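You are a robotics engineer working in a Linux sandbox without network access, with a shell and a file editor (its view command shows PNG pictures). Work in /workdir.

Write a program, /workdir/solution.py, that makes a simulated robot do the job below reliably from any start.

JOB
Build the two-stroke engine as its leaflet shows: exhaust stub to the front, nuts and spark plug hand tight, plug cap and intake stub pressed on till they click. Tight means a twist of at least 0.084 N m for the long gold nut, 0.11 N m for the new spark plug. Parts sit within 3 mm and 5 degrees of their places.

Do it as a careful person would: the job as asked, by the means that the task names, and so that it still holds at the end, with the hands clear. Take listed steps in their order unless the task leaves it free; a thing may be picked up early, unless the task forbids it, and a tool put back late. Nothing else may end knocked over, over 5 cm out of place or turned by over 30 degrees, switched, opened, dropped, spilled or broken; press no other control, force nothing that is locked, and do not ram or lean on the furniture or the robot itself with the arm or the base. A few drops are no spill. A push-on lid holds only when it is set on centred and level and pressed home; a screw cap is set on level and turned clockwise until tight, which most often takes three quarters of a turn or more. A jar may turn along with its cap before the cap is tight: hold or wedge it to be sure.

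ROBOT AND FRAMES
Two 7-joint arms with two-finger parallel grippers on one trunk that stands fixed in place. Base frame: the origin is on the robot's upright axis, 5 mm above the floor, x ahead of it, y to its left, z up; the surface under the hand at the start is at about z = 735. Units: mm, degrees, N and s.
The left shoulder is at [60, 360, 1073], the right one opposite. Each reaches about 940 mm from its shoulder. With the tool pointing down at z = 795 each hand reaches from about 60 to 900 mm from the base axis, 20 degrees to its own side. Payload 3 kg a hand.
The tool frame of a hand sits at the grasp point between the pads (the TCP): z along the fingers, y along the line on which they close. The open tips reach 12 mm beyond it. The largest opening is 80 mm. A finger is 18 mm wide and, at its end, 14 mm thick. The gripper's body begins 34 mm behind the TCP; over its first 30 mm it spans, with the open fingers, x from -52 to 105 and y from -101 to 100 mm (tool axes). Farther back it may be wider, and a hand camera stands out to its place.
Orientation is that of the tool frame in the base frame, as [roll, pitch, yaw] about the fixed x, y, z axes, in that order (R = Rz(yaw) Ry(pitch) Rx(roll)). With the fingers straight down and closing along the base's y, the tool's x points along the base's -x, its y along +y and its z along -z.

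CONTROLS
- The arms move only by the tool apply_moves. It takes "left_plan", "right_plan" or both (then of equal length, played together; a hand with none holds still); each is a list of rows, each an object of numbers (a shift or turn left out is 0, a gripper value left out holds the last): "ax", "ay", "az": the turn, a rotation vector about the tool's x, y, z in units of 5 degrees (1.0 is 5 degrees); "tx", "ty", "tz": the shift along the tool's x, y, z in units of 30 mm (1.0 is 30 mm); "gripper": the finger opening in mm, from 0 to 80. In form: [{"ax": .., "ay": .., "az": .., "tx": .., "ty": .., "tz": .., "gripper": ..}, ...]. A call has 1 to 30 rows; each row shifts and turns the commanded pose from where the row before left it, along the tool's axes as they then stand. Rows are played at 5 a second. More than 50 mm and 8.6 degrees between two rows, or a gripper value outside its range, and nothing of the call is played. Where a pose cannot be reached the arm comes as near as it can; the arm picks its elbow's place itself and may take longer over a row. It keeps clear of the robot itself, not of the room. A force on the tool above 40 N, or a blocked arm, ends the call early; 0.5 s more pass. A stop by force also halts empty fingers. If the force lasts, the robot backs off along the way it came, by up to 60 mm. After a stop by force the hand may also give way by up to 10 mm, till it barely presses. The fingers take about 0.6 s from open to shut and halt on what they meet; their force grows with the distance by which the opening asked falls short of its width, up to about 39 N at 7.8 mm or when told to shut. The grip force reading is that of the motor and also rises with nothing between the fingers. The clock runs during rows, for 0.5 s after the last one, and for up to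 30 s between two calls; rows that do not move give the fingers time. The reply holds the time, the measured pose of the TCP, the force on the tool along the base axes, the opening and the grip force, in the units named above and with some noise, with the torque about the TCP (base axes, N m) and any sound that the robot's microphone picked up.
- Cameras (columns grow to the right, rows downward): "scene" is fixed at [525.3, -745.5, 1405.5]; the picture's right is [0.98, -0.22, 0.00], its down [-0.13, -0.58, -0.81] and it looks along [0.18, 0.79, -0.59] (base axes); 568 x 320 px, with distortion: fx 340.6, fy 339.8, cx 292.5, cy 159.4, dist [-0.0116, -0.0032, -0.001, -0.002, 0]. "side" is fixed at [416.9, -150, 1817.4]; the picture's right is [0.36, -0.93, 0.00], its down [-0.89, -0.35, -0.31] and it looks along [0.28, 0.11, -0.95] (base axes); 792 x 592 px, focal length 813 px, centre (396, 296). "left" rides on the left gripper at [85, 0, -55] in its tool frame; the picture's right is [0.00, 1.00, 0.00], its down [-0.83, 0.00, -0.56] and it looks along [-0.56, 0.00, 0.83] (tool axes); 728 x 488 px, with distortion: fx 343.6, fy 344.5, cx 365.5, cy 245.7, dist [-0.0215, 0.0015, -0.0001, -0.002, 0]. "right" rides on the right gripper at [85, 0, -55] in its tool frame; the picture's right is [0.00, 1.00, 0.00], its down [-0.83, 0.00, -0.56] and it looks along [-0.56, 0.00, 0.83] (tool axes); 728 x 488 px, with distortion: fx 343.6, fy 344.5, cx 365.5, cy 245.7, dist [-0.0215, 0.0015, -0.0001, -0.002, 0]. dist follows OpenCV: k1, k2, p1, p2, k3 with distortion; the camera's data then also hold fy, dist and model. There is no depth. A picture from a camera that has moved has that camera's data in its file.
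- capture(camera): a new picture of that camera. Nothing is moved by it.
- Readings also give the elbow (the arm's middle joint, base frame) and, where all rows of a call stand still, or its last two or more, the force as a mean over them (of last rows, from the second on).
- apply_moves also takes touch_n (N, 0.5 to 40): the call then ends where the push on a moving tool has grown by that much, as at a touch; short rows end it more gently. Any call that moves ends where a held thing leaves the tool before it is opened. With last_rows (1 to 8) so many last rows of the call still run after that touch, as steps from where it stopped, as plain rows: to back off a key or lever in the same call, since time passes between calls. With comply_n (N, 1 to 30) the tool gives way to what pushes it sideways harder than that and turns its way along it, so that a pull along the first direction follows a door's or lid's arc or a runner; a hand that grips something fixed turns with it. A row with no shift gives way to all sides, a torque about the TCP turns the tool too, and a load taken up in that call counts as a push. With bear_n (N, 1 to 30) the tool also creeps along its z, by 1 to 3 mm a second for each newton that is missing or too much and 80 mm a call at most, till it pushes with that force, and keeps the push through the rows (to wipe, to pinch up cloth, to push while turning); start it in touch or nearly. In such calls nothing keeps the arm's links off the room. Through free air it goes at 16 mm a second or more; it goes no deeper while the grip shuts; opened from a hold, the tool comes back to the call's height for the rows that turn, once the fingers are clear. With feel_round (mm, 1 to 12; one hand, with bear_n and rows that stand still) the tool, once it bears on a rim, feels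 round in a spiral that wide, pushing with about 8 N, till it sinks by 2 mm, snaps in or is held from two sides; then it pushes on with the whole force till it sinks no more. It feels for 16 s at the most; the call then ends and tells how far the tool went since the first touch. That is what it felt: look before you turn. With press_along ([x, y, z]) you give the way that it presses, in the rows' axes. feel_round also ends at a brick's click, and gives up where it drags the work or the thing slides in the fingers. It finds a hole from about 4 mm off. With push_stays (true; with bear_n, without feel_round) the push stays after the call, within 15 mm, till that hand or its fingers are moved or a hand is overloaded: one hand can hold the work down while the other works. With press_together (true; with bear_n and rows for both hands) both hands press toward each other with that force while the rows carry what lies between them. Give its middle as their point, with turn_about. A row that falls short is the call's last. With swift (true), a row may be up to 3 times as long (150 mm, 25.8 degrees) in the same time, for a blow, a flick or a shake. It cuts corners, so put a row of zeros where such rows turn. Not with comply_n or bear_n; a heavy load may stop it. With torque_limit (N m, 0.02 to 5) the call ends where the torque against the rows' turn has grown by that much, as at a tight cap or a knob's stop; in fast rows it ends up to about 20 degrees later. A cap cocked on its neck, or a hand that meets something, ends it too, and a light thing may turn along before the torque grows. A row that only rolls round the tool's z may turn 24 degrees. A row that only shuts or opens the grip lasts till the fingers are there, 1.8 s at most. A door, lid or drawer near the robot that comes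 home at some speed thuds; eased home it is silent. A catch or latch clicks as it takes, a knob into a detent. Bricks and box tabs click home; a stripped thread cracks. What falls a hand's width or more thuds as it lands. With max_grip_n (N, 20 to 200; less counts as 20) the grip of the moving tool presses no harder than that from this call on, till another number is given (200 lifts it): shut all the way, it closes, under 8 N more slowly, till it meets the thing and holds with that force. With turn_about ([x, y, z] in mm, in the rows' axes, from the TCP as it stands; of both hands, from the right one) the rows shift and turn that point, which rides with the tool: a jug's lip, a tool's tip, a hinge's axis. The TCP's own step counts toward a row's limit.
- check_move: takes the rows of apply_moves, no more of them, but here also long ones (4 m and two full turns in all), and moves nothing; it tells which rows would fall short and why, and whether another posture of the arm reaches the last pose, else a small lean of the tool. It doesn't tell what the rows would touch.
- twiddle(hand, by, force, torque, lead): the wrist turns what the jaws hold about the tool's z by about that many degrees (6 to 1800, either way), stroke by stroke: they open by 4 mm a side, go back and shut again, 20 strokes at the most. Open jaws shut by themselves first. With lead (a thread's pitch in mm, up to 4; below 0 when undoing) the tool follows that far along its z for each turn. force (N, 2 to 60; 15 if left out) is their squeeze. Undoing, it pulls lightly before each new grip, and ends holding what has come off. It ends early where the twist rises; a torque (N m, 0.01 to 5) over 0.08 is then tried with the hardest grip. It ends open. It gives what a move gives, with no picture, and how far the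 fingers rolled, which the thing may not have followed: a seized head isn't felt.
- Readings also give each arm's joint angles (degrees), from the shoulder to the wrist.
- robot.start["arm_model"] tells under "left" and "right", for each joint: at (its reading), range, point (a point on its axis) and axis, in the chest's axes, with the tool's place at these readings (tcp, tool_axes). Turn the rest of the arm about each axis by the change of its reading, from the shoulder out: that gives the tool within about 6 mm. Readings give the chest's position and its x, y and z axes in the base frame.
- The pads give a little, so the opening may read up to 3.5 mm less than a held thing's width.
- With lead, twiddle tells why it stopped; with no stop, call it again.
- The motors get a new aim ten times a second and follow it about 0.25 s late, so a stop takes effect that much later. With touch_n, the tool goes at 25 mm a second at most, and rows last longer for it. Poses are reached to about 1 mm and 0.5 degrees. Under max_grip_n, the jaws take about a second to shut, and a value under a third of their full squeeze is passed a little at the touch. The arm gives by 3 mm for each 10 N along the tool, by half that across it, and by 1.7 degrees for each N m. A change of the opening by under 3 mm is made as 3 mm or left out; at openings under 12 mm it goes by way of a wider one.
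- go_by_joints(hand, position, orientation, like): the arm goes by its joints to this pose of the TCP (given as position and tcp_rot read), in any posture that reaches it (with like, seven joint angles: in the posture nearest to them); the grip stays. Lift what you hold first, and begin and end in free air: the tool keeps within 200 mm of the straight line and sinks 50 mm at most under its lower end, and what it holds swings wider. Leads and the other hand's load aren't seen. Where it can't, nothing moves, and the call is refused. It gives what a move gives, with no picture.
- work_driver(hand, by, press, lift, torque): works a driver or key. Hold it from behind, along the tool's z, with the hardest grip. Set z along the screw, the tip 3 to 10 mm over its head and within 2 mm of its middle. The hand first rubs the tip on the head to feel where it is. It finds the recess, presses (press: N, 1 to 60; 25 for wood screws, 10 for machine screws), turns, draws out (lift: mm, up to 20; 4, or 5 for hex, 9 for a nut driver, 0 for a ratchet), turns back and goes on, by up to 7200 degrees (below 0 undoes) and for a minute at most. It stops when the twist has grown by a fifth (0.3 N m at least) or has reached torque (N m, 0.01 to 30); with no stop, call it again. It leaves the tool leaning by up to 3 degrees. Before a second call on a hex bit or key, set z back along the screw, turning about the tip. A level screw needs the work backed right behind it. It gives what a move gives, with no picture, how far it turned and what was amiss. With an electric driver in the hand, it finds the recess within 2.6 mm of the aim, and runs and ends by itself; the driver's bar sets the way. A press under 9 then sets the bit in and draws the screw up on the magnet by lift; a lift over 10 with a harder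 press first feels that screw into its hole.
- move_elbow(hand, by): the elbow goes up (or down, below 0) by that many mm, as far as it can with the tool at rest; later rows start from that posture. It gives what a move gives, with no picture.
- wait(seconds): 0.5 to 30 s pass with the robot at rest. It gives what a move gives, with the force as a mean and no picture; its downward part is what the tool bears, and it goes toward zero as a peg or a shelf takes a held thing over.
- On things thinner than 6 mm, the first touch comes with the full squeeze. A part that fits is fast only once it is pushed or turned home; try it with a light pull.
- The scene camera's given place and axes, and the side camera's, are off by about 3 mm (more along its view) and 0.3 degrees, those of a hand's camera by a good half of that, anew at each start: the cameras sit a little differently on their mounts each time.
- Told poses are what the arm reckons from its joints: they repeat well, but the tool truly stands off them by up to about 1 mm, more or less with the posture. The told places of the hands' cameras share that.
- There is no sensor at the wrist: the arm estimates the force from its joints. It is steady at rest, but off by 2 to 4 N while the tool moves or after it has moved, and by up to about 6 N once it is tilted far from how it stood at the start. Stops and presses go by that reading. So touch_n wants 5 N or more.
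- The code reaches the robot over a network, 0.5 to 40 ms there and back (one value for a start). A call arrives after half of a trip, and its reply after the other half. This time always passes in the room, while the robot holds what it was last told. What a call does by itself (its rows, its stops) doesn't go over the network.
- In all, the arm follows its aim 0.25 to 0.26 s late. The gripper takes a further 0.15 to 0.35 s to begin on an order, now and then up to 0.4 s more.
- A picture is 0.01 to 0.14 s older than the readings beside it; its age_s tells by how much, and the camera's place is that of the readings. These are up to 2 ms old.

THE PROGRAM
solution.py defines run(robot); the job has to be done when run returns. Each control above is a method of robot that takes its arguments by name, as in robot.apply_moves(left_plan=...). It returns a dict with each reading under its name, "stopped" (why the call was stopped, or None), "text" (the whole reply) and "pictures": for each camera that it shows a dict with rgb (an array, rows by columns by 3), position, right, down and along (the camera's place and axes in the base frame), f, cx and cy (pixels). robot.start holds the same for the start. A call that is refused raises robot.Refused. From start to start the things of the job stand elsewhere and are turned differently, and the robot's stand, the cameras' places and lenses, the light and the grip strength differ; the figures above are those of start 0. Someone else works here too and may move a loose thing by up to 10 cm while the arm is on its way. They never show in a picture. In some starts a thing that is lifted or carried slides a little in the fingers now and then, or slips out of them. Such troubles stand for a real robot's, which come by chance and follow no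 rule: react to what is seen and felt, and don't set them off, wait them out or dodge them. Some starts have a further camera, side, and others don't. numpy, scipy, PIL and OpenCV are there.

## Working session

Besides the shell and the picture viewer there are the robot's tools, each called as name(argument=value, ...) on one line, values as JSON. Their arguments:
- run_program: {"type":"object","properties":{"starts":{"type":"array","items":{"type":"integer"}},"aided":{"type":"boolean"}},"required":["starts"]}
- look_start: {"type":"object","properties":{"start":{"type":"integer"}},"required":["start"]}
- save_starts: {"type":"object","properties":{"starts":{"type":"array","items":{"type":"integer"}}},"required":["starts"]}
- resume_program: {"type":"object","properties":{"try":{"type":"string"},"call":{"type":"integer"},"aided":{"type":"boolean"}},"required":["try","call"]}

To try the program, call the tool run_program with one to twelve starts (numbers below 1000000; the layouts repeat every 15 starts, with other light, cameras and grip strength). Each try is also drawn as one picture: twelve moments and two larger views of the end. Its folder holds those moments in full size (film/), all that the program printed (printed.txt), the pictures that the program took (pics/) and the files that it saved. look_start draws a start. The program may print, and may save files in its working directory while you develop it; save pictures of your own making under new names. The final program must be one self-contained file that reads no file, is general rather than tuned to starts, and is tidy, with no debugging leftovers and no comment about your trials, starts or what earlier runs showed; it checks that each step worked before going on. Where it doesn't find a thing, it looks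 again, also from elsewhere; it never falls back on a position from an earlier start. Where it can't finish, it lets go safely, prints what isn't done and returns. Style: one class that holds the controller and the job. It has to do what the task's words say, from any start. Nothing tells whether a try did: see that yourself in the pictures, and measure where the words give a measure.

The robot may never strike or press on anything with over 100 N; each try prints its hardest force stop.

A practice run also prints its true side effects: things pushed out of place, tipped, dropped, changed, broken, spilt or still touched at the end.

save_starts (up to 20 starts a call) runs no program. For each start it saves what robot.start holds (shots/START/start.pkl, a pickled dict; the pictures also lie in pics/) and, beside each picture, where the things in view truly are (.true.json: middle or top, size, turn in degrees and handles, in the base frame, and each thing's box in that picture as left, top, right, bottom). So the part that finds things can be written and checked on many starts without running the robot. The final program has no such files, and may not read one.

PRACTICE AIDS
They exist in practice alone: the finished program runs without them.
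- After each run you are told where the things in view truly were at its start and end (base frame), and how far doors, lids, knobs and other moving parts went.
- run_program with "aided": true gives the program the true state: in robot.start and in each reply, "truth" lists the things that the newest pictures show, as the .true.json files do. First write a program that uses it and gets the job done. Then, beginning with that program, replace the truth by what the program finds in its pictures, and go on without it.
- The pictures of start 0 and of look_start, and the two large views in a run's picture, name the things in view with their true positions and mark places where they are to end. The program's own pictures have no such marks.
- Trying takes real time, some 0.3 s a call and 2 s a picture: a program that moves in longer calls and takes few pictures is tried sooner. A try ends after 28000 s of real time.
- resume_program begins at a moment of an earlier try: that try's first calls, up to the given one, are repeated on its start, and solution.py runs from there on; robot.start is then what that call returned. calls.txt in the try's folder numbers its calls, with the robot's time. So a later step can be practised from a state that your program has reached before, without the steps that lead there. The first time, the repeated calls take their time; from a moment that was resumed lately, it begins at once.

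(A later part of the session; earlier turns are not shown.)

```bash
cd /workdir && cat src/50_arms* src/60_plan*
```

```text
# -------------------------------------------------------------- controller

# How far a wrist is sent from its shoulder, its last joint from mid range, and the tool from pointing down.
USUAL, UTMOST = Record(reach=714, turn=150, tilt=63), Record(reach=717, turn=158, tilt=70)
DETOUR, NO_WAY = 7, 45  # the costs of setting a part down on the way and of a pose that will not do


def arm_at(model, joints):
    """At joint angles: the tool's frame, two points on the forearm's axis, and how they all move for each degree."""
    frame, points, axes = np.eye(4), [], []
    for point, axis, angle in zip(np.array(model["point"]), np.array(model["axis"]), joints - model["at"]):
        points.append(carry(frame, point))
        axes.append(frame[:3, :3] @ axis)
        frame = frame @ twist(point, axis * angle) @ twist(-point)
    frame = frame @ twist(model["tcp"], rotvec(np.transpose(model["tool_axes"])))
    forearm = np.array([points[5], points[5] + 100 * axes[4] * np.sign(axes[4] @ (points[3] - points[5]))])
    tip, wrist, back = (np.radians(np.cross(axes, place - points)).T for place in (frame[:3, 3], *forearm))
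    return frame, forearm, np.vstack([tip, np.transpose(axes), np.vstack([wrist, back]) * (np.arange(7) < 5)])


def joints_for(model, joints, target, forearm=None):
    """The joint angles that an arm comes to as its tool goes to a target, and if given its forearm near to a place."""
    weights = np.repeat([1.0, 0.0 if forearm is None else 0.03], 6)
    for _ in range(70):
        frame, now, rates = arm_at(model, joints)
        miss = np.r_[target[:3, 3] - frame[:3, 3], rotvec(target @ inverse(frame)),
                     np.zeros(6) if forearm is None else np.ravel(forearm - now)]
        step = np.linalg.pinv(rates * weights[:, None]) @ (miss * weights)
        joints = joints + step / max(1.0, np.abs(step).max() / 3)
    return joints


def best_bred(rate, limits, chance):
    """The lowest cost that an evolution strategy finds for a variation of a grip, and that variation."""
    best = chance.uniform(-limits, limits, (60000, 7))
    best, paths = best[np.argsort(rate(best))], np.zeros_like(best)
    for count, scatter in zip(np.geomspace(200, 3, 30).astype(int), np.geomspace(1.3, 0.15, 30)):
        brood = max(6, 240 // count), count
        steps = chance.normal(0, scatter, (*brood, 7)) * [5, 4, 6, 2, 6, 2, 8] * chance.uniform(0, 1, (*brood, 1))
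        steps += paths[:count] * chance.uniform(0, 1, (*brood, 1))
        trials = np.clip(best[:count] + np.vstack([0 * steps[:1], steps]), -limits, limits)
        costs = rate(trials.reshape(-1, 7)).reshape(-1, count)
        trials, order = trials[costs.argmin(0), np.arange(count)], np.argsort(costs.min(0))
        best, paths = trials[order], (0.6 * paths[:count] + trials - best[:count])[order]
        if costs.min() > NO_WAY + 25 * scatter:
            break
    return costs.min(), best[0]


def cost_of(way):
    return way.cost


def easy(way):
    return way and way.cost - way.toll < 15


class Setback(Exception):
    """A step went wrong and may be tried again."""


class EngineBuilder:
    """Finds the kit, and fits its parts one by one in the leaflet's order."""

    def __init__(self, robot):
        self.robot = robot
        self.reading = robot.start
        self.aim = {hand: self.tool(hand) for hand in HANDS}
        self.things = {}
        self.fitted, self.missing, self.colours, self.stages = [], {}, {}, {}
        self.first_views, self.first_places, self.shunned, self.sounds = [], {}, [], set()
        self.hand, self.held, self.width = "right", None, 0.0
        self.bench, self.chance = 740.0, np.random.default_rng(0)
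        self.mounts, self.camera_in_tool, self.models, self.shoulder = {}, {}, {}, {}

    # ---- arms

    def call(self, control, **arguments):
        reply = getattr(self.robot, control)(**arguments)
        if "left_position" in reply:
            self.reading = reply
        for heard in re.findall(r"heard: (.*)", reply["text"]):
            self.sounds.update(re.findall(r"[a-z]+", heard))
        return reply

    def tool(self, hand):
        frame = twist(self.reading[hand + "_position"])
        frame[:3, :3] = Rotation.from_euler("xyz", self.reading[hand + "_tcp_rot"], degrees=True).as_matrix()
        return frame

    def gap(self, hand):
        return self.reading[hand + "_finger_gap"]

    def force(self, hand):
        return np.array(self.reading[hand + "_force"])

    def move(self, hand, *targets, speed=235.0, gap=None, rest=0, **options):
        """Take the tool through the targets at a speed in mm/s. Tells whether it ran to the end."""
        rows, here = [], self.aim[hand]
        for target in targets:
            way, start = inverse(here) @ target, here
            count = int(np.ceil(max(norm(way[:3, 3]) * 5 / speed, norm(rotvec(way)) / 8.3, 1e-6)))
            for i in range(1, count + 1):
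                there = between(start, target, i / count)
                step, here = inverse(here) @ there, there
                rows.append(dict(zip(("tx", "ty", "tz", "ax", "ay", "az"),
                                     map(float, np.r_[step[:3, 3] / 30, rotvec(step) / 5]))))
        rows += [{} for _ in range(rest)]
        if gap is not None:
            rows[0]["gripper"] = float(gap)
        self.aim[hand] = here
        for first in range(0, len(rows), 30):
            reply = self.call("apply_moves", **{hand + "_plan": rows[first:first + 30]}, **options)
            if reply["stopped"] or "out of reach" in reply["text"] or "bear_n" in options:
                self.aim[hand] = self.tool(hand)
                return False
        return True

    def settle(self, hand, target, **options):
        """Move to a target in free air, and make up for a drift of the commanded pose."""
        for _ in range(3):
            if not self.move(hand, target, rest=1, **options):
                return False
            miss = inverse(target) @ self.tool(hand)
            if norm(miss[:3, 3]) < 1.0 and norm(rotvec(miss)) < 0.4:
                break
            self.aim[hand] = self.tool(hand)
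        return True

    def set_gap(self, hand, gap, **options):
        self.move(hand, rest=1, gap=gap, **options)
        self.move(hand, rest=1)

    def posture(self, hand, frames, swivel=0.0):
        """The arm at tool poses, with its elbow up or swivelled aside by so many degrees."""
        axis, across, side = frames[..., :3, 2], frames[..., :3, 0], SIDE[hand]
        flange = frames[..., :3, 3] - 207 * axis - self.shoulder[hand]
        outward, angle = unit(flange * [1, 1, 0]), np.radians(swivel)[..., None]
        for inertia in (0, 0.6, 0.6, 0.6):
            wrist = flange - 88 * outward
            span, line = np.maximum(norm(wrist, axis=-1, keepdims=True), 100.0), unit(wrist)
            corner = np.arccos(np.minimum(1.0, (span ** 2 + 392.8 ** 2 - 326.6 ** 2) / (785.6 * span))) + 0.212
            aside = unit(np.cross(UP, line))
            aside = aside * np.cos(angle) + np.cross(line, aside) * np.sin(angle)
            along = line * np.cos(corner) + np.cross(aside, line) * np.sin(corner)
            outward = unit(unit(np.cross(axis, np.cross(along, axis))) + inertia * outward)
        wrist, hinge = flange - 88 * outward, np.cross(outward, axis)
        upper = np.arccos(np.clip((span ** 2 + 326.6 ** 2 - 392.8 ** 2) / (653.2 * span), -1, 1)) + 0.255

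        def frame_of(*columns):
            frame = np.array(frames)
            frame[..., :3, :] = np.stack(columns, -1)
            return shifted(frame, self.shoulder[hand])

        turn = np.degrees(np.arctan2(dot(np.cross(outward, across), axis), -dot(outward, across)))
        return Record(wrist=frame_of(outward, -side * hinge, axis, flange),
                      forearm=frame_of(along, np.cross(along, hinge), -side * hinge, wrist),
                      span=norm(wrist, axis=-1), turn=wrap(turn + 45 * side), sideways=dot(axis, aside),
                      sag=angle_between(line * np.cos(upper) - np.cross(aside, line) * np.sin(upper), UP),
                      bend=angle_between(along, axis), roll=angle_between(hinge, aside), tilt=angle_between(axis, -UP))

    def effort(self, hand, arm, limits):
        """How awkward postures are for an arm, and by how much they pass its limits."""
        cost = ((np.maximum(0.0, arm.span - 640) / 45) ** 2 + ((arm.turn - 35 * SIDE[hand]) / 110) ** 2
                + 2 * arm.sideways ** 2 + (np.maximum(0.0, 22 - arm.bend) / 7) ** 2)
        excess = (250 - arm.span, arm.span - limits.reach, np.abs(arm.turn) - limits.turn, arm.tilt - limits.tilt,
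                  8 - arm.bend, arm.roll - 115, arm.sag - 96)
        return cost, np.maximum(0.0, excess).sum(0)

    def strain(self, hand, frames):
        """How awkward tool poses are for an arm; infinite where they are out of its usual reach."""
        cost, excess = self.effort(hand, self.posture(hand, frames), USUAL)
        return np.where(excess > 0, np.inf, cost)

    def within_reach(self, hand, frames):
        """The poses, drawn toward the shoulder as far as the arm needs."""
        for _ in range(4):
            wrist = self.posture(hand, frames).forearm[..., :3, 3] - self.shoulder[hand]
            excess = np.maximum(0.0, norm(wrist, axis=-1, keepdims=True) - UTMOST.reach)
            frames = shifted(frames, -unit(wrist * [1, 1, 0]) * excess)
        return frames

    def set_posture(self, hand, target, swivel, tolerance):
        """With the tool at rest, give the arm the posture from which its forearm comes to a target as planned."""
        model, reading = self.models[hand], self.reading
        start = np.array(reading[hand + "_joint angles"], float)
        here = arm_at(model, start)[0]
        to_model = here @ inverse(self.tool(hand))
        joints = joints_for(model, start, to_model @ target)
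        planned = carry(to_model @ self.posture(hand, target, swivel).forearm, [(0, 0, 0), (-100, 0, 0)])
        if norm(arm_at(model, joints)[1] - planned, axis=1).max() < tolerance:
            return
        joints = joints_for(model, joints_for(model, joints, to_model @ target, planned), here)
        if np.abs(joints - np.clip(joints, *np.sort(model["range"]).T)).max() > 5:
            return
        for stage in np.linspace(start, joints, 2 + int(np.abs(joints - start).max() / 18))[1:]:
            with suppress(self.robot.Refused):      # short stages keep the tool from swinging out
                if self.call("go_by_joints", hand=hand, like=joints_for(model, stage, here).tolist(),
                             position=reading[hand + "_position"], orientation=reading[hand + "_tcp_rot"])["stopped"]:
                    break
        self.aim[hand] = self.tool(hand)

    def terrain(self, but=None, more=()):
        standing = [thing for name, thing in self.things.items() if name != but and not thing.held]
        return terrain_of([*standing, *more], self.bench)

    def overlaps(self, terrain, hand, frames, gaps, margins, swivel=0.0):
        """How far tool poses have to rise till the fingers, the palm and the arm clear all things by their margins."""
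        fingers, palm, arm = map(terrain, np.add(margins, (0, PALM_DEPTH, ARM_DEPTH)).tolist())
        posture = self.posture(hand, frames, swivel)
        jaws = np.vstack([fingers_at(max(round(gap), 14)).skin for gap in gaps])
        links = (frames, FLANGES[hand]), (posture.wrist, WRIST), (posture.forearm, FOREARM)
        return np.array([depth_in(fingers, frames, jaws) + 0.7,
                         depth_in(palm, frames, PALM) + PALM_DEPTH + 2.5,
                         np.max([depth_in(arm, *link) for link in links], 0) + ARM_DEPTH + min(margins[2], NEAR)])

    def lift_needed(self, terrain, hand, frames, gaps, margins=LEAST, swivel=0.0):
        return self.overlaps(terrain, hand, frames, gaps, margins, swivel).max(0)

    def track(self, terrain, start, target):
        """The corners of a way that carries a load over other things as little as can be, and climbs in the open."""
        in_front = carry(self.things["crankcase"].frame, list(product(range(-240, 281, 40), (-130, -170, -210), [0])))
        corners, exposure = np.vstack([start, in_front[in_front[:, 0] > 430]]), 0.0
        for end, (margin, weight) in product((start, target), ((WIDE, 10), (FAR, 1))):
            under = 3 + weight * np.sqrt(np.abs(height_at(terrain(margin), np.linspace(end, corners, 40)) - self.bench))
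            exposure += norm((corners - end)[:, :2], axis=1) * under.mean(0) + abs(target - start)[2] / 2 * under[-1]
        corner = corners[exposure.argmin(), :2]
        return np.array([start, (*corner, start[2]), (*corner, target[2]), target])

    def route(self, terrain, hand, start, target, gap, load):
        """Poses that lead up, over all things and down to a target, turning the way that the wrist allows."""
        headings = [np.degrees(np.arctan2(-end[0, 1], end[1, 1])) for end in (start, target)]
        wanted = self.posture(hand, target).turn - SIDE[hand] * (self.reading[hand + "_joint angles"][6] + 45)
        turn = wanted + wrap(headings[1] - headings[0] - wanted)
        ends, last = (start[:3, 3], target[:3, 3]), pose(yaw=-turn) @ target
        corners = self.track(terrain, *ends) if load else np.array(ends)
        along = np.r_[0, np.cumsum(norm(np.diff(corners, axis=0), axis=1))]
        legs = 1 + int(max(np.hypot(turn, norm(rotvec(inverse(start) @ last))) / 8, along[-1] / 42))
        shares = np.linspace(0, 1, 3 * legs + 1)
        frames = np.array([pose(yaw=turn * share) @ between(start, last, share) for share in shares])
        frames[:, :3, 3] = np.transpose([np.interp(shares * along[-1], along, column) for column in corners.T])
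        frames = self.within_reach(hand, frames)
        lifts = self.lift_needed(terrain, hand, frames, (gap, gap / 3), AMPLE) + 14
        if load:
            lifts = np.maximum(lifts, depth_in(terrain(WIDE), frames @ load.frame, load.model.skin) + 12)
        heights = np.maximum(frames[:, 2, 3] + np.maximum(lifts, 0), self.bench + 95)
        heights = np.minimum(np.maximum.accumulate(heights), np.maximum.accumulate(heights[::-1])[::-1])
        lifts = maximum_filter1d(heights - frames[:, 2, 3], 7)[::3]
        return self.within_reach(hand, raised(frames[::3], lifts))

    def travel(self, hand, target, gap=None, load=None, descent=0.0, swivel=0.0):
        """Go to a pose, keeping the arm and its load well clear, ready for a descent. Tells whether it got there."""
        start = self.aim[hand] = self.tool(hand)
        terrain, bottom = self.terrain(), raised(target, -descent)
        route = self.route(terrain, hand, start, target, max(gap or 0.0, self.gap(hand)), load)
        if route[0][2, 3] > start[2, 3] + 5 and not self.move(hand, route[0], speed=150):
            return False
        self.set_posture(hand, self.tool(hand), 0.0, 30)
        if not self.move(hand, *route, gap=gap, speed=120 if load else 235):
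            return False
        close = self.overlaps(terrain, hand, bottom, [0], AMPLE, swivel)[2] > -15
        self.set_posture(hand, bottom, swivel, 3 if close else 40)
        self.aim[hand] = self.tool(hand)
        return self.move(hand, route[-1], target, speed=100, rest=1)

    def park(self, hand):
        spot = pose(400, 520 * SIDE[hand], self.bench + 440, 15 * SIDE[hand]) @ DOWN
        if norm(self.tool(hand)[:3, 3] - spot[:3, 3]) > 30:
            self.travel(hand, spot)

    def make_way_for(self, hand):
        self.park("left" if hand == "right" else "right")

    # ---- cameras

    def read_start(self):
        start = self.robot.start
        for hand in HANDS:
            self.mounts[hand] = guess(None, np.eye(4), [2, 2, 3, 0.25, 0.25, 0.25])
            told = make_view(start["pictures"][hand], self.mounts[hand]).told
            self.camera_in_tool[hand] = inverse(self.tool(hand)) @ told
            self.models[hand] = start["arm_model"][hand]
            self.shoulder[hand] = np.dot(self.models[hand]["point"][1], start["chest axes"]) + start["chest position"]

    def look(self, hand, picture=None):
        view = make_view(picture or self.call("capture", camera=hand)["pictures"][hand], self.mounts[hand])
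        view.tool = view.told @ inverse(self.camera_in_tool[hand])
        view.blockers = [("fingers", fingers_at(round(self.gap(hand) * 2) / 2), view.tool)]
        view.blockers += [(name, thing.model, frame_in(view, thing)) for name, thing in self.things.items()]
        return view

    # ---- planning

    def crowding(self, terrain, hand, tools, gaps):
        """How far tool poses have to rise to be clear, and a cost for how close they then still are."""
        lifts = np.maximum(0.0, self.lift_needed(terrain, hand, tools, gaps))
        near = self.overlaps(terrain, hand, raised(tools, lifts), gaps[-1:], ROOMY)
        return lifts, np.clip(near[:2].max(0), 0, 8) / 5 + 5 * (near[2] > -4)

    def best_taking(self, terrain, hand, part, frame, grip):
        """The easiest way to get a grip on a part at a frame: its cost, the part's like frame, and the tool in it."""
        likes = frame @ part.likes
        cost = self.strain(hand, raised(likes @ grip.taking, [[0], [50]])).max(0)
        likes, cost = likes[np.isfinite(cost)], cost[np.isfinite(cost)]
        if not len(likes):
            return Record(cost=np.inf)
        tools = likes @ grip.taking
        lifts, crowded = self.crowding(terrain, hand, tools, [grip.width, grip.opening])
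        bite = bite_of(carry(inverse(grip.frame), grip.zone) - lifts[:, None, None] * tools[:, None, 2, :3])
        cost = np.where(bite < 0.4, np.inf, cost + crowded + 5 * np.maximum(0, 1 - bite) + self.dislike(tools))
        best = cost.argmin()
        return Record(cost=cost[best], hand=hand, grip=grip, like=likes[best], cramped=crowded[best] >= 5,
                      low=bool(part.face and lifts[best] > 0), swivel=0.0, toll=0,
                      tool=inverse(likes[best]) @ raised(tools[best], lifts[best]))

    def dislike(self, tools):
        """A cost for tool poses that are much like those that have failed."""
        return sum(6 * (norm((tools - failed) * [25, 25, 25, 1], axis=(1, 2)) < 15) for failed in self.shunned)

    def best_setting(self, terrain, hand, goal, hold, width):
        """The easiest of a goal's frames for a part with the tool at `hold` in it, and how far it has to fall."""
        cost = self.strain(hand, raised(goal.frames @ hold, [[0], [goal.depth + 20]])).max(0)
        frames, cost = goal.frames[np.isfinite(cost)], cost[np.isfinite(cost)]
        if not len(frames):
            return Record(cost=np.inf)
        drops, crowded = self.crowding(terrain, hand, raised(frames @ hold, goal.least_drop), [width, width + 8])
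        drops += goal.least_drop
        cost = np.where(drops > goal.drop, np.inf, cost + crowded + 2 * drops / (goal.drop + 4))
        best = cost.argmin()
        return Record(cost=cost[best], frame=frames[best], drop=drops[best])

    def plan(self, name, frame, goal=None, terrain=None, grips=None):
        """The hand and grip that bring a part from a frame to a goal most easily, or None."""
        part, best = kind_of(name), Record(cost=np.inf)
        terrain = terrain or self.terrain(but=name)
        for grip, hand in product(sorted(grips or part.grips, key=cost_of), HANDS):
            if grip.cost >= best.cost:
                break
            way = self.best_taking(terrain, hand, part, frame, grip)
            way.cost += grip.cost
            if goal and way.cost < best.cost:
                way.cost += self.best_setting(terrain, hand, goal, grip.frame, grip.width).cost
            best = min(best, way, key=cost_of)
        return best if np.isfinite(best.cost) else None

    def rate_variations(self, terrain, clearance, hand, frame, grip, trials):
        """Costs of variations (pitch, roll, yaw, offset, swivel) of a grip, mostly by the room that they leave."""
        tools, aside, swivels = np.tile(np.eye(4), (len(trials), 1, 1)), trials[:, 4], trials[:, 6]
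        tools[:, :3, :3] = Rotation.from_euler("ZXY", trials[:, 2::-1] * [-1, 1, 1], degrees=True).as_matrix()
        tools = frame @ grip.spot @ DOWN @ tools @ shifted(inverse(PAD_SPOT), -trials[:, 3:6])
        arm, arriving = self.posture(hand, tools, swivels), self.posture(hand, tools)
        cost, faults = self.effort(hand, arm, UTMOST)
        bite = bite_of((carry(frame, grip.zone) - tools[:, None, :3, 3]) @ tools[:, :3, :3])
        cost += 2 * norm(trials[:, [1, 3, 4, 6]] / [10, 5, 9, 40], axis=1) ** 2 + 20 * np.maximum(0, 1 - bite) ** 2
        step, finger = 1 + len(trials) // 2000, fingers_at(2).skin
        finger = finger[finger[:, 1] > 0][::step] - (0, 1, 0)
        digs = [depth_in(terrain(TIGHT), shifted(tools, side * gap / 2 * tools[:, :3, 1]), finger * [1, side, 1]) + 0.7
                for side in (1, -1) for gap in (grip.width, np.minimum(80, grip.opening + 2 * abs(aside[:, None])))]
        room = np.min([clearance(link, points[::step]) - depth for link, points, depth in (
            (tools, PALM, PALM_DEPTH), (tools, FLANGES[hand], ARM_DEPTH),
            (arm.wrist, WRIST, ARM_DEPTH), (arm.forearm, FOREARM, ARM_DEPTH))], 0)
        faults += np.maximum(0, [np.abs(arm.turn + wrap(arriving.turn - arm.turn)) - UTMOST.turn, 5 * (bite < 0.3),
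                                 np.abs(aside * tools[:, 2, 1]) - 2.5, np.max(digs, 0), 2 - room]).sum(0)
        cost = cost / 2 + np.interp(room, (2, 4, 6, 8, 11, 15), (20, 13, 8, 4, 1.5, 0))
        return np.where(faults > 0, NO_WAY + faults + cost / 10, cost) + self.dislike(tools)

    def cramped_ways(self, name, frame, terrain):
        """Ways to a part that the usual grips hardly get at, bred from very many hand poses."""
        part, clearance, ways = kind_of(name), clearance_round(terrain(0), frame[:3, 3]), []
        likes = frame @ part.half_turns
        likes = likes[likes[:, 2, 2] > likes[:, 2, 2].max() - 1]
        for hand, like, grip in product(HANDS, likes, [grip for grip in part.grips if not grip.cost]):
            limits = np.array([60 if like[2, 2] > 0.9 else 180, 25 if part.model.radius < 35 else 8, grip.play,
                               6, 33 if part.model.radius < 15 and grip.play > 45 else 2, 5, 80])
            rate = partial(self.rate_variations, terrain, clearance, hand, like, grip)
            cost, (pitch, roll, yaw, *offset, swivel) = best_bred(rate, limits, self.chance)
            opening = min(80, grip.opening + 2 * abs(offset[1]))
            like, spot = (like @ pose(yaw=yaw), grip.spot) if grip.play > 45 else (like, grip.spot @ pose(yaw=yaw))
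            grip = grip_at(grip.width, grip.zone, spot, opening, 0.0, pitch, roll, offset)
            ways.append(Record(cost=cost + 5, hand=hand, grip=grip, like=like, cramped=True, low=False,
                               swivel=swivel, toll=0, tool=grip.taking))
        return [way for way in ways if way.cost < NO_WAY]

    def next_way(self, name, seat, terrain):
        """The easiest way for a part to its seat, or else to a place on the bench that helps; or None."""
        frame, best, cramped = self.things[name].frame, Record(cost=np.inf), None
        unavoidable = seat and min(grip.cost + self.best_setting(terrain, hand, seat, grip.frame, grip.width).cost
                                   for grip in kind_of(name).grips if grip.cost < 4 for hand in HANDS)
        for detour, goal in enumerate([seat] + self.way_stations(name)):
            toll = DETOUR * (detour + 2 * (detour >= self.stages.get(name, np.inf)))
            if not goal or best.cost < toll + 3:
                continue
            ways = [way for way in [self.plan(name, frame, goal, terrain)] if way]
            if detour and min([best.cost - toll] + [way.cost for way in ways]) > 8:
                cramped = self.cramped_ways(name, frame, terrain) if cramped is None else cramped
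                ways += [Record(**vars(way)) for way in cramped
                         if np.isfinite(self.best_setting(terrain, way.hand, goal, way.grip.frame, way.grip.width).cost)]
            for way in ways:
                way.cost, way.detour, way.toll = way.cost + (toll or -min(unavoidable, 20)), detour, toll
            best = min([best] + ways, key=cost_of)
        return best if np.isfinite(best.cost) else None

    def in_the_way(self, name):
        """The loose parts that keep the hands from a part."""
        loose = [other for other in SEATS if other in self.things and other not in self.fitted and other != name]
        fixed = [thing for other, thing in self.things.items() if other not in loose and other != name]
        way = self.next_way(name, None, terrain_of(fixed, self.bench))
        return [other for other in loose if way and self.lift_needed(
            terrain_of([self.things[other]], 0), way.hand, way.like @ way.tool, [way.grip.opening]) > 0]

    def seat_of(self, name):
        """The goal for a part on the engine. A gasket is let go before the palm gets between the studs."""
        part = kind_of(name)
        seat, depth = self.things[part.base].frame @ pose(*SEATS[name], part.seat), part.mouth - part.seat
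        return Record(frames=seat @ part.seat_turns, depth=depth, drop=part.drop, base=part.base,
                      least_drop=max(0.0, depth - 36) if part.face else 0.0)

    def way_stations(self, name):
        """Goals on the bench, the most helpful first: upright, lying with the top toward the robot, and anyhow."""
        part = kind_of(name)
        fallen = np.array([turn @ rests[0] @ half for rests in part.rests[1:] for turn in turns(45)
                           for half in part.half_turns]).reshape(-1, 4, 4)
        choices = turns(30), fallen[fallen[:, 0, 2] < -0.6], fallen[fallen[:, 2, 2] > -0.9], fallen
        return [self.free_spots(name, frames) for frames in choices if len(frames)]

    def free_spots(self, name, rests):
        """A goal on the bench in front of the crankcase, well away from other things."""
        room = cv2.distanceTransform(np.uint8(self.terrain(but=name)(0) < self.bench + 1), cv2.DIST_L2, 3)
        spots = carry(self.things["crankcase"].frame, list(product(range(-160, 281, 20), (-135, -160, -185), [0])))
        space = np.minimum(height_at(room, spots), kind_of(name).model.radius + 70)
        spots = spots[space > space.max() - 8]
        frames = shifted(rests, spots[::1 + len(spots) // 6, None]).reshape(-1, 4, 4)
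        return Record(frames=frames, depth=0.0, drop=4.0, base=None, least_drop=0.0)
```

```bash
cd /workdir && cat src/70_handle* src/80_job*
```

```text
    # ---- taking and setting down

    def lose(self, name, place, reason):
        self.things.pop(name, None)
        self.stages.pop(name, None)
        self.missing[name], self.held = place, None
        raise Setback(reason)

    def drift(self, name, view):
        """The small move from where a fixed thing is known to be to where it is by a hand's picture."""
        known = self.things[name]
        seen = guess(known.model, known.frame, [1, 1, 0.5, 0.005, 0.005, 0.3], known.names)
        fit([seen], [view], (4, 2))
        return seen.frame @ inverse(known.frame)

    def follow(self, name, views, reaches):
        """Refit a resting part to close views. It counts as missing if the last view should show it but does not."""
        known = self.things[name]
        if name in self.fitted:
            return self.drift("crankcase", views[-1]) @ known.frame
        slack = 0.7, ASLANT if known.slack[3] == ASLANT else LEVEL
        last = self.match(name, known.frame, views[-1:], reaches, *slack)
        if last.seen > len(known.model.points) / 4:
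            if last.score < PRESENT and oddness_in(views[-1:], name)(carry(last.frame, last.model.skin)).mean() < 0.3:
                self.lose(name, known.frame[:3, 3], "it was no longer at its place")
            self.register(name, self.match(name, known.frame, views, reaches, *slack))
        return self.things[name].frame

    def approach(self, name, way):
        """Bring the open fingers round a part, watching it on the way down. Gives the last picture."""
        hand, views, target, opening = way.hand, [], way.like @ way.tool, way.grip.opening
        self.things[name].frame = way.like
        self.make_way_for(hand)
        height = max(70, self.lift_needed(self.terrain(), hand, target, [opening], ROOMY, way.swivel) + 8)
        if not self.travel(hand, raised(target, height), gap=opening, descent=height, swivel=way.swivel):
            raise Setback("the hand was stopped on its way")
        terrain = self.terrain(but=name)
        for height, reaches in ((height, (10, 6, 3, 2)), (25, (10, 6, 3, 2)), (2 * way.low, (4, 2)))[not way.cramped:]:
            views.append(self.look(hand))
            target = self.follow(name, views, reaches) @ way.tool
            if self.lift_needed(terrain, hand, target, [opening - 2], (0, -2, 0), way.swivel) > 3:
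                raise Setback("it was not quite where it had been seen")
            target = raised(target, height)
            self.settle(hand, target, speed=25 if easy(way) else 8, touch_n=7)
            if norm(self.tool(hand)[:3, 3] - target[:3, 3]) > 3:
                self.shunned.append(way.like @ way.tool)
                raise Setback("the hand could not get at it")
        if way.low and not self.move(hand, raised(self.aim[hand], -4), speed=5, touch_n=5):
            self.move(hand, raised(self.aim[hand], 0.3), rest=1)
        views.append(self.look(hand))
        self.follow(name, views, (4, 2))
        return views[-1]

    def take(self, name, way):
        """Close the fingers on a part, note how it lies between them, and lift it."""
        hand, grip, part = way.hand, way.grip, kind_of(name)
        view = self.approach(name, way)
        thing = self.things[name]
        if part.face:
            self.colours[name] = colour_of(view, thing.frame, part.face, name)
        self.set_gap(hand, 0, max_grip_n=part.squeeze)
        squashed = 0.4 * grip.width if part.model is STUB else grip.width - 4
        if not squashed < self.gap(hand) < grip.width + 3:
            self.shunned.append(view.tool)
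            self.set_gap(hand, min(80, max(grip.opening, self.gap(hand) + 4)))
            self.lose(name, thing.frame[:3, 3], "the fingers did not close on it")
        off = inverse(view.tool @ PAD_SPOT) @ thing.frame @ grip.taking @ PAD_SPOT
        frame = PAD_SPOT @ twist(off[:3, 3] * [1, 0, 1], rotvec(off) * [0, 1, 0]) @ inverse(grip.frame @ PAD_SPOT)
        self.register(name, guess(part.model, frame, np.ones(6), held=True, axes=inverse(frame) @ plumb_in(view.tool)))
        self.hand, self.held, self.width = hand, name, grip.width
        self.rise(32, speed=50)
        self.check_hold()

    def rise(self, least, speed=80):
        """Lift the working hand straight up, out of all tight places."""
        aim, gap = self.aim[self.hand], self.gap(self.hand)
        lift = self.lift_needed(self.terrain(), self.hand, aim, [gap], ROOMY) + 10
        self.move(self.hand, raised(aim, max(lift, least)), speed=speed, rest=1)

    def load(self):
        """The held part, if it is still held."""
        if "left the tool" in self.reading["text"]:
            self.move(self.hand, rest=10)
        if self.gap(self.hand) < 0.4 * self.width:
            self.lose(self.held, self.tool(self.hand)[:3, 3], "it slipped out of the fingers")
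        return self.things[self.held]

    def check_hold(self):
        """See whether the held part has sunk or swung between the pads. Gives the picture."""
        known, view, part = self.load(), self.look(self.hand), kind_of(self.held)
        now, before = plumb_in(view.tool), known.frame @ known.axes
        gasket = part.grips is GASKET_GRIPS     # the closing pads may tip it or turn it

        def trial(plumb, sink, swing, roll, spin, slack):
            frame = plumb @ twist((0, 0, sink), (roll, swing, 0)) @ inverse(plumb) @ known.frame @ pose(yaw=spin)
            thing = guess(known.model, frame, slack, known.names, held=True, axes=inverse(frame) @ plumb)
            fit([thing], [view], (10, 6, 3, 2) if gasket else (5, 3, 2))
            change = inverse(plumb) @ thing.frame @ inverse(known.frame @ pose(yaw=spin)) @ plumb
            pinched = (np.abs(carry(thing.frame, known.model.skin)[:, ::2]) < (PAD_HALF + 3, TIP + 1)).all(1).any()
            thing.merit = (pinched * thing.score * thing.seen / (thing.seen + 10)
                           - min(0.1, (rotvec(change)[1] / 60) ** 2) - (change[0, 3] / slack[0] / 16) ** 2)
            return thing

        shares = np.linspace(0, 1, 1 + round(angle_between(now[:3, 2], before[:3, 2]) / 25))
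        plumbs, rolls = [between(now, before, share) for share in shares], (0, -7, 7) if gasket else (0,)
        spins = (0, 20, 40) if part.lead else range(-45, 46, 15) if part.model is REED else (0,)
        best = trial(now, 0, 0, 0, 0, [0.02, 1, 0.02, 0.05, 0.05, 0.2])
        for enough, sinks, swings, aside in ((0.7, range(-8 if gasket else -2, 11, 2), range(-10, 11, 5), 0.1),
                                             (0.55, range(-9, 25, 3), range(-48, 49, 8), 1.0)):
            if best.merit < enough:
                slid = max((trial(*start, [max(aside, 0.5 * gasket), 0.5, 1, 0.5, 2, 1])
                            for start in product(plumbs, sinks, swings, rolls, spins)), key=lambda thing: thing.merit)
                best = slid if slid.merit > max(PRESENT, best.merit + 0.12) else best
        self.register(self.held, best)
        return view

    def centre(self, frame):
        """Bring the held part to a frame in small steps, till it is well centred."""
        target = frame @ inverse(self.load().frame)
        self.settle(self.hand, raised(target, 2), speed=40)
        for attempt in range(7):
            miss = target[:3, 3] - self.tool(self.hand)[:3, 3]
            if attempt and norm(miss[:2]) < 0.3 + 0.05 * attempt:
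                break
            self.move(self.hand, shifted(self.aim[self.hand], miss * [0.7, 0.7, 1]), speed=15)

    def line_up(self, goal):
        """Hold the part just over its goal, going by pictures that show both. Gives the chosen setting, or None."""
        for _ in range(4):
            held = self.load()
            setting = self.best_setting(self.terrain(), self.hand, goal, inverse(held.frame), self.width)
            if not np.isfinite(setting.cost):
                break
            arrived = self.travel(self.hand, raised(setting.frame, goal.depth + 16) @ inverse(held.frame), load=held,
                                  descent=goal.depth + 16 - setting.drop)
            view = self.check_hold()
            if not arrived or norm(rotvec(inverse(held.frame) @ self.load().frame)) > 3:
                continue
            if goal.base:
                setting.frame = self.drift(goal.base, view) @ setting.frame
            for _ in range(3):
                before = carry(self.load().frame, held.model.skin)
                self.centre(raised(setting.frame, goal.depth + 4))
                self.check_hold()
                if norm(carry(self.load().frame, held.model.skin) - before, axis=1).max() < 0.8:
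                    break
            return setting
        return None

    def height_over(self, frame):
        return (self.tool(self.hand) @ self.load().frame)[2, 3] - frame[2, 3]

    def bear(self, force, *targets, **options):
        """Push straight down with a force, while the tool goes through the targets."""
        down = -self.tool(self.hand)[2, :3]
        self.move(self.hand, *targets, rest=5, bear_n=force, press_along=down.tolist(), **options)

    def lower(self, frame, heights, enough):
        """Lower the held part by stages, feeling for the way in where it catches. Tells whether it got low enough."""
        for speed, height in zip((10, max(8, 20 * self.aim[self.hand][2, 2] ** 2)), heights):
            while (start := self.height_over(frame)) > height + 1:
                if self.move(self.hand, raised(self.aim[self.hand], height - start), speed=speed, touch_n=6):
                    break
                if (caught := self.height_over(frame)) > enough:
                    self.bear(9, feel_round=3)
                if norm((self.tool(self.hand) @ self.load().frame - frame)[:2, 3]) > 6:
                    return False
                if self.height_over(frame) > caught - 1.5:
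                    return self.height_over(frame) < enough
        return self.height_over(frame) < enough

    def press_home(self):
        """Push the held part on. Tells whether it clicked."""
        self.sounds = set()
        self.bear(30)
        if not self.sounds & CLICKS:
            self.move(self.hand, raised(self.aim[self.hand], -35), speed=12)
        return bool(self.sounds & CLICKS)

    def put(self, goal):
        """Set the held part down at a goal and leave it. Tells whether that worked; if not, it is still held."""
        part = kind_of(self.held)
        enough = max(2.0, min(goal.depth - 2.2, goal.drop + 6 if part.slides_down else 6)) if goal.base else 8.0
        for _ in range(3):
            if not (setting := self.line_up(goal)):
                break
            last = setting.drop if part.slides_down and setting.drop > 2 else -3.0
            if self.lower(setting.frame, (max(goal.depth - 7, last), last), max(enough, last + 1.5)):
                if not (goal.base and part.pressed) or self.press_home():
                    self.leave(setting.frame)
                    return True
            self.aim[self.hand] = self.tool(self.hand)
            self.rise(goal.depth + 16 - self.height_over(setting.frame), speed=40)
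            self.check_hold()
        return False

    def leave(self, frame):
        """Let go of the held part, which is to come to rest at a frame, and rise from it."""
        self.set_gap(self.hand, self.width + 8)
        self.register(self.held, guess(kind_of(self.held).model, frame, np.ones(6)))
        self.held = None
        self.rise(35)

    def set_aside(self):
        """Put the held part down on a free spot, however it is held."""
        held, tool = self.load(), self.tool(self.hand)
        spot = self.free_spots(self.held, np.eye(4)).frames[0][:3, 3]
        skin = carry(tool @ held.frame, held.model.skin)
        self.travel(self.hand, shifted(tool, spot - (*skin.mean(0)[:2], skin[:, 2].min() - 40)), load=held)
        self.move(self.hand, raised(self.aim[self.hand], -60), speed=20, touch_n=6)
        self.leave(self.tool(self.hand) @ held.frame)

    # ---- the job

    def on_guide(self, name, views):
        """The best fit of a part on its seat, with its height over that seat."""
        part, goal = kind_of(name), self.seat_of(name)
        spin = 0.01 if part.period == ROUND else 10 if part.lead else 1
        fits = [guess(part.model, raised(frame, height), [0.5, 0.5, 3, 1, 1, spin], (name,))
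                for frame in goal.frames[:4 if part.lead else 1]
                for height in np.arange(-part.thread, np.clip(part.drop, 2.5, 9), 2.0)]
        for thing in fits:
            fit([thing], views, (4, 3, 2))
        best = max(fits, key=lambda thing: thing.score)
        best.height = best.frame[2, 3] - goal.frames[0][2, 3]
        return best

    def ring_shows(self, name, view):
        """Whether a gasket or washer shows on its studs: by its hue, and on the head by being darker than that."""
        part, seat, brightest = kind_of(name), self.seat_of(name).frames[0], np.inf
        if "head" in self.fitted:
            brightest = colour_of(view, raised(self.things["head"].frame, 23.7), 10.5, name).mean() - 0.3
        colours = [colour_of(view, raised(seat, height), part.face, name) for height in range(0, part.drop // 2, 8)]
        return any(np.ptp(colour - self.colours[name]) < 0.35 and colour.mean() < brightest for colour in colours)

    def confirm(self, name):
        """Make sure by pictures that a part is on its seat. Gives its height over the seat."""
        part, seat = kind_of(name), self.seat_of(name).frames[0]
        for least in (FOUND, PRESENT):
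            views = ([self.look(self.hand)] if least == FOUND
                     else self.look_at(carry(seat, part.model.middle), 170, 2, but=name))
            if not part.face and (thing := self.on_guide(name, views)).score > least and thing.seen > 24:
                height = thing.height if part.lead or thing.height > 2.5 else 0.0
                thing.frame = pose(*thing.frame[:2, 3], seat[2, 3] + height, yaw_of(thing.frame))
                self.register(name, thing)
                return thing.height
            if part.face and any(self.ring_shows(name, view) for view in views):
                self.register(name, guess(part.model, seat, np.ones(6)))
                return 0.0
        return self.lose(name, seat[:3, 3], "it is not on its seat")

    def bring(self, name, seat=None):
        """Carry a part to its seat, or else to a better place on the bench. Tells whether it is on the seat."""
        way = self.next_way(name, seat, self.terrain(but=name))
        for other in self.in_the_way(name) if seat and not easy(way) else ():
            if not easy(way):
                self.persist(self.fetch, other, tries=3)
                way = self.next_way(name, seat, self.terrain(but=name))
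        if not way:
            raise Setback("no hand can get at it")
        self.take(name, way)
        for stage, goal in list(enumerate([seat] + self.way_stations(name)))[way.detour:]:
            if self.put(goal):
                self.stages[name] = stage or np.inf
                return goal is seat
        self.set_aside()
        self.lose(name, self.tool(self.hand)[:3, 3], "it had to be put aside")

    def place(self, name):
        """Get a part onto its seat."""
        part, seat = kind_of(name), self.seat_of(name)
        if name in self.missing:
            fell_at = self.missing[name]
            if not part.pressed and fell_at is not None and norm((fell_at - seat.frames[0][:3, 3])[:2]) < 45:
                with suppress(Setback):
                    if self.confirm(name) < 2.5 or part.slides_down:
                        return
        if name in self.missing:
            self.search(name)
        if not any(self.bring(name, seat) for _ in range(5)):
            raise Setback("it could not be brought to its seat")
        if self.confirm(name) > 2.5 and not (part.slides_down or part.pressed):
            raise Setback("it does not sit right")

    def work_in(self, name):
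        """Take a dowel that has slid down its stud, and work it to the bottom of its hole."""
        seat = self.things[name].frame = self.seat_of(name).frames[0]
        way = self.plan(name, seat) or min(self.cramped_ways(name, seat, self.terrain(name)), key=cost_of, default=None)
        if not way:
            return
        way.tool = inverse(way.like) @ raised(way.like @ way.tool, 3.5)
        self.approach(name, way)
        self.hand = way.hand
        self.set_gap(way.hand, 0, max_grip_n=200)
        spiral = [carry(pose(yaw=45 * i), (1.6 * np.sin(i * np.pi / 24), 0, 0)) for i in range(25)]
        self.bear(12, *shifted(self.aim[way.hand], spiral))
        self.set_gap(way.hand, way.grip.opening)
        self.rise(35)

    def twiddle(self, name, by, torque):
        """Turn a nut or the plug by at most so many degrees. Tells whether it got as tight as the torque."""
        while by > 30:
            reply = self.call("twiddle", hand=self.hand, by=min(by, 1800), lead=kind_of(name).lead, torque=torque)
            self.aim[self.hand] = self.tool(self.hand)
            if "rose to the torque" in reply["text"]:
                return True
            rolled = re.search(r"fingers rolled: ([\d.]+)", reply["text"])
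            by -= max(float(rolled[1]) if rolled else 0, 360)
        return False

    def screw_down(self, name):
        """Turn a nut or the plug that stands on its thread till it is tight."""
        if name in self.missing:
            self.place(name)
        part, frame = kind_of(name), self.things[name].frame
        if not (way := self.plan(name, frame, grips=part.grips[:1])):
            raise Setback("no hand can turn it")
        self.hand = way.hand
        self.make_way_for(way.hand)
        self.travel(way.hand, raised(way.like @ way.tool, 30), gap=way.grip.opening)
        seen = self.on_guide(name, [self.look(way.hand)])
        self.settle(way.hand, shifted(way.like @ way.tool, (seen.frame - frame)[:3, 3]), touch_n=7)
        snug = self.twiddle(name, 360 * float(max(seen.height + part.thread, 0) + 3) / part.lead, SNUG)
        if snug:
            self.twiddle(name, 90, HAND_TIGHT)
        self.rise(35)
        if self.confirm(name) > 1.8 - part.thread or not snug:
            raise Setback("it is not tight")

    def clear_the_engine(self):
        """Fetch out the parts that would be out of reach once the engine stands taller."""
        tower = guess(TOWER, self.things["crankcase"].frame, np.ones(6))
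        for name in list(SEATS)[list(SEATS).index("copper"):]:
            if name in self.things:
                if not self.plan(name, self.things[name].frame, terrain=self.terrain(name, [tower])):
                    with suppress(Setback):
                        self.persist(self.fetch, name, tries=3)

    def fetch(self, name):
        if name in self.missing:
            self.search(name)
        self.bring(name)

    def persist(self, step, name, tries=7):
        """Try a step on a part till it works."""
        for tries_left in reversed(range(tries)):
            try:
                return step(name)
            except Setback as trouble:
                print(f"The {kind_of(name).label}: {trouble}.")
                if not tries_left:
                    raise

    def install(self, name):
        self.persist(self.place, name)
        if kind_of(name).lead:
            self.persist(self.screw_down, name, tries=4)
        self.fitted.append(name)
        if kind_of(name).model is DOWEL:
            with suppress(Setback):     # the barrel pushes in a dowel that the hands cannot
                self.persist(self.work_in, name, tries=3)

    def build(self):
        """Do the whole job, or as much of it as can be done, and end with the hands empty and clear."""
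        troubles = Setback, self.robot.Refused
        self.read_start()
        try:
            self.survey()
            self.clear_the_engine()
            for name in SEATS:
                self.install(name)
            print("The engine is built.")
        except troubles as trouble:
            print(f"Stopped: {trouble}. Not fitted: {', '.join(name for name in SEATS if name not in self.fitted)}.")
        with suppress(*troubles):
            if self.held:
                self.set_aside()
        for hand in HANDS:
            with suppress(*troubles):
                self.park(hand)


def run(robot):
    EngineBuilder(robot).build()
```

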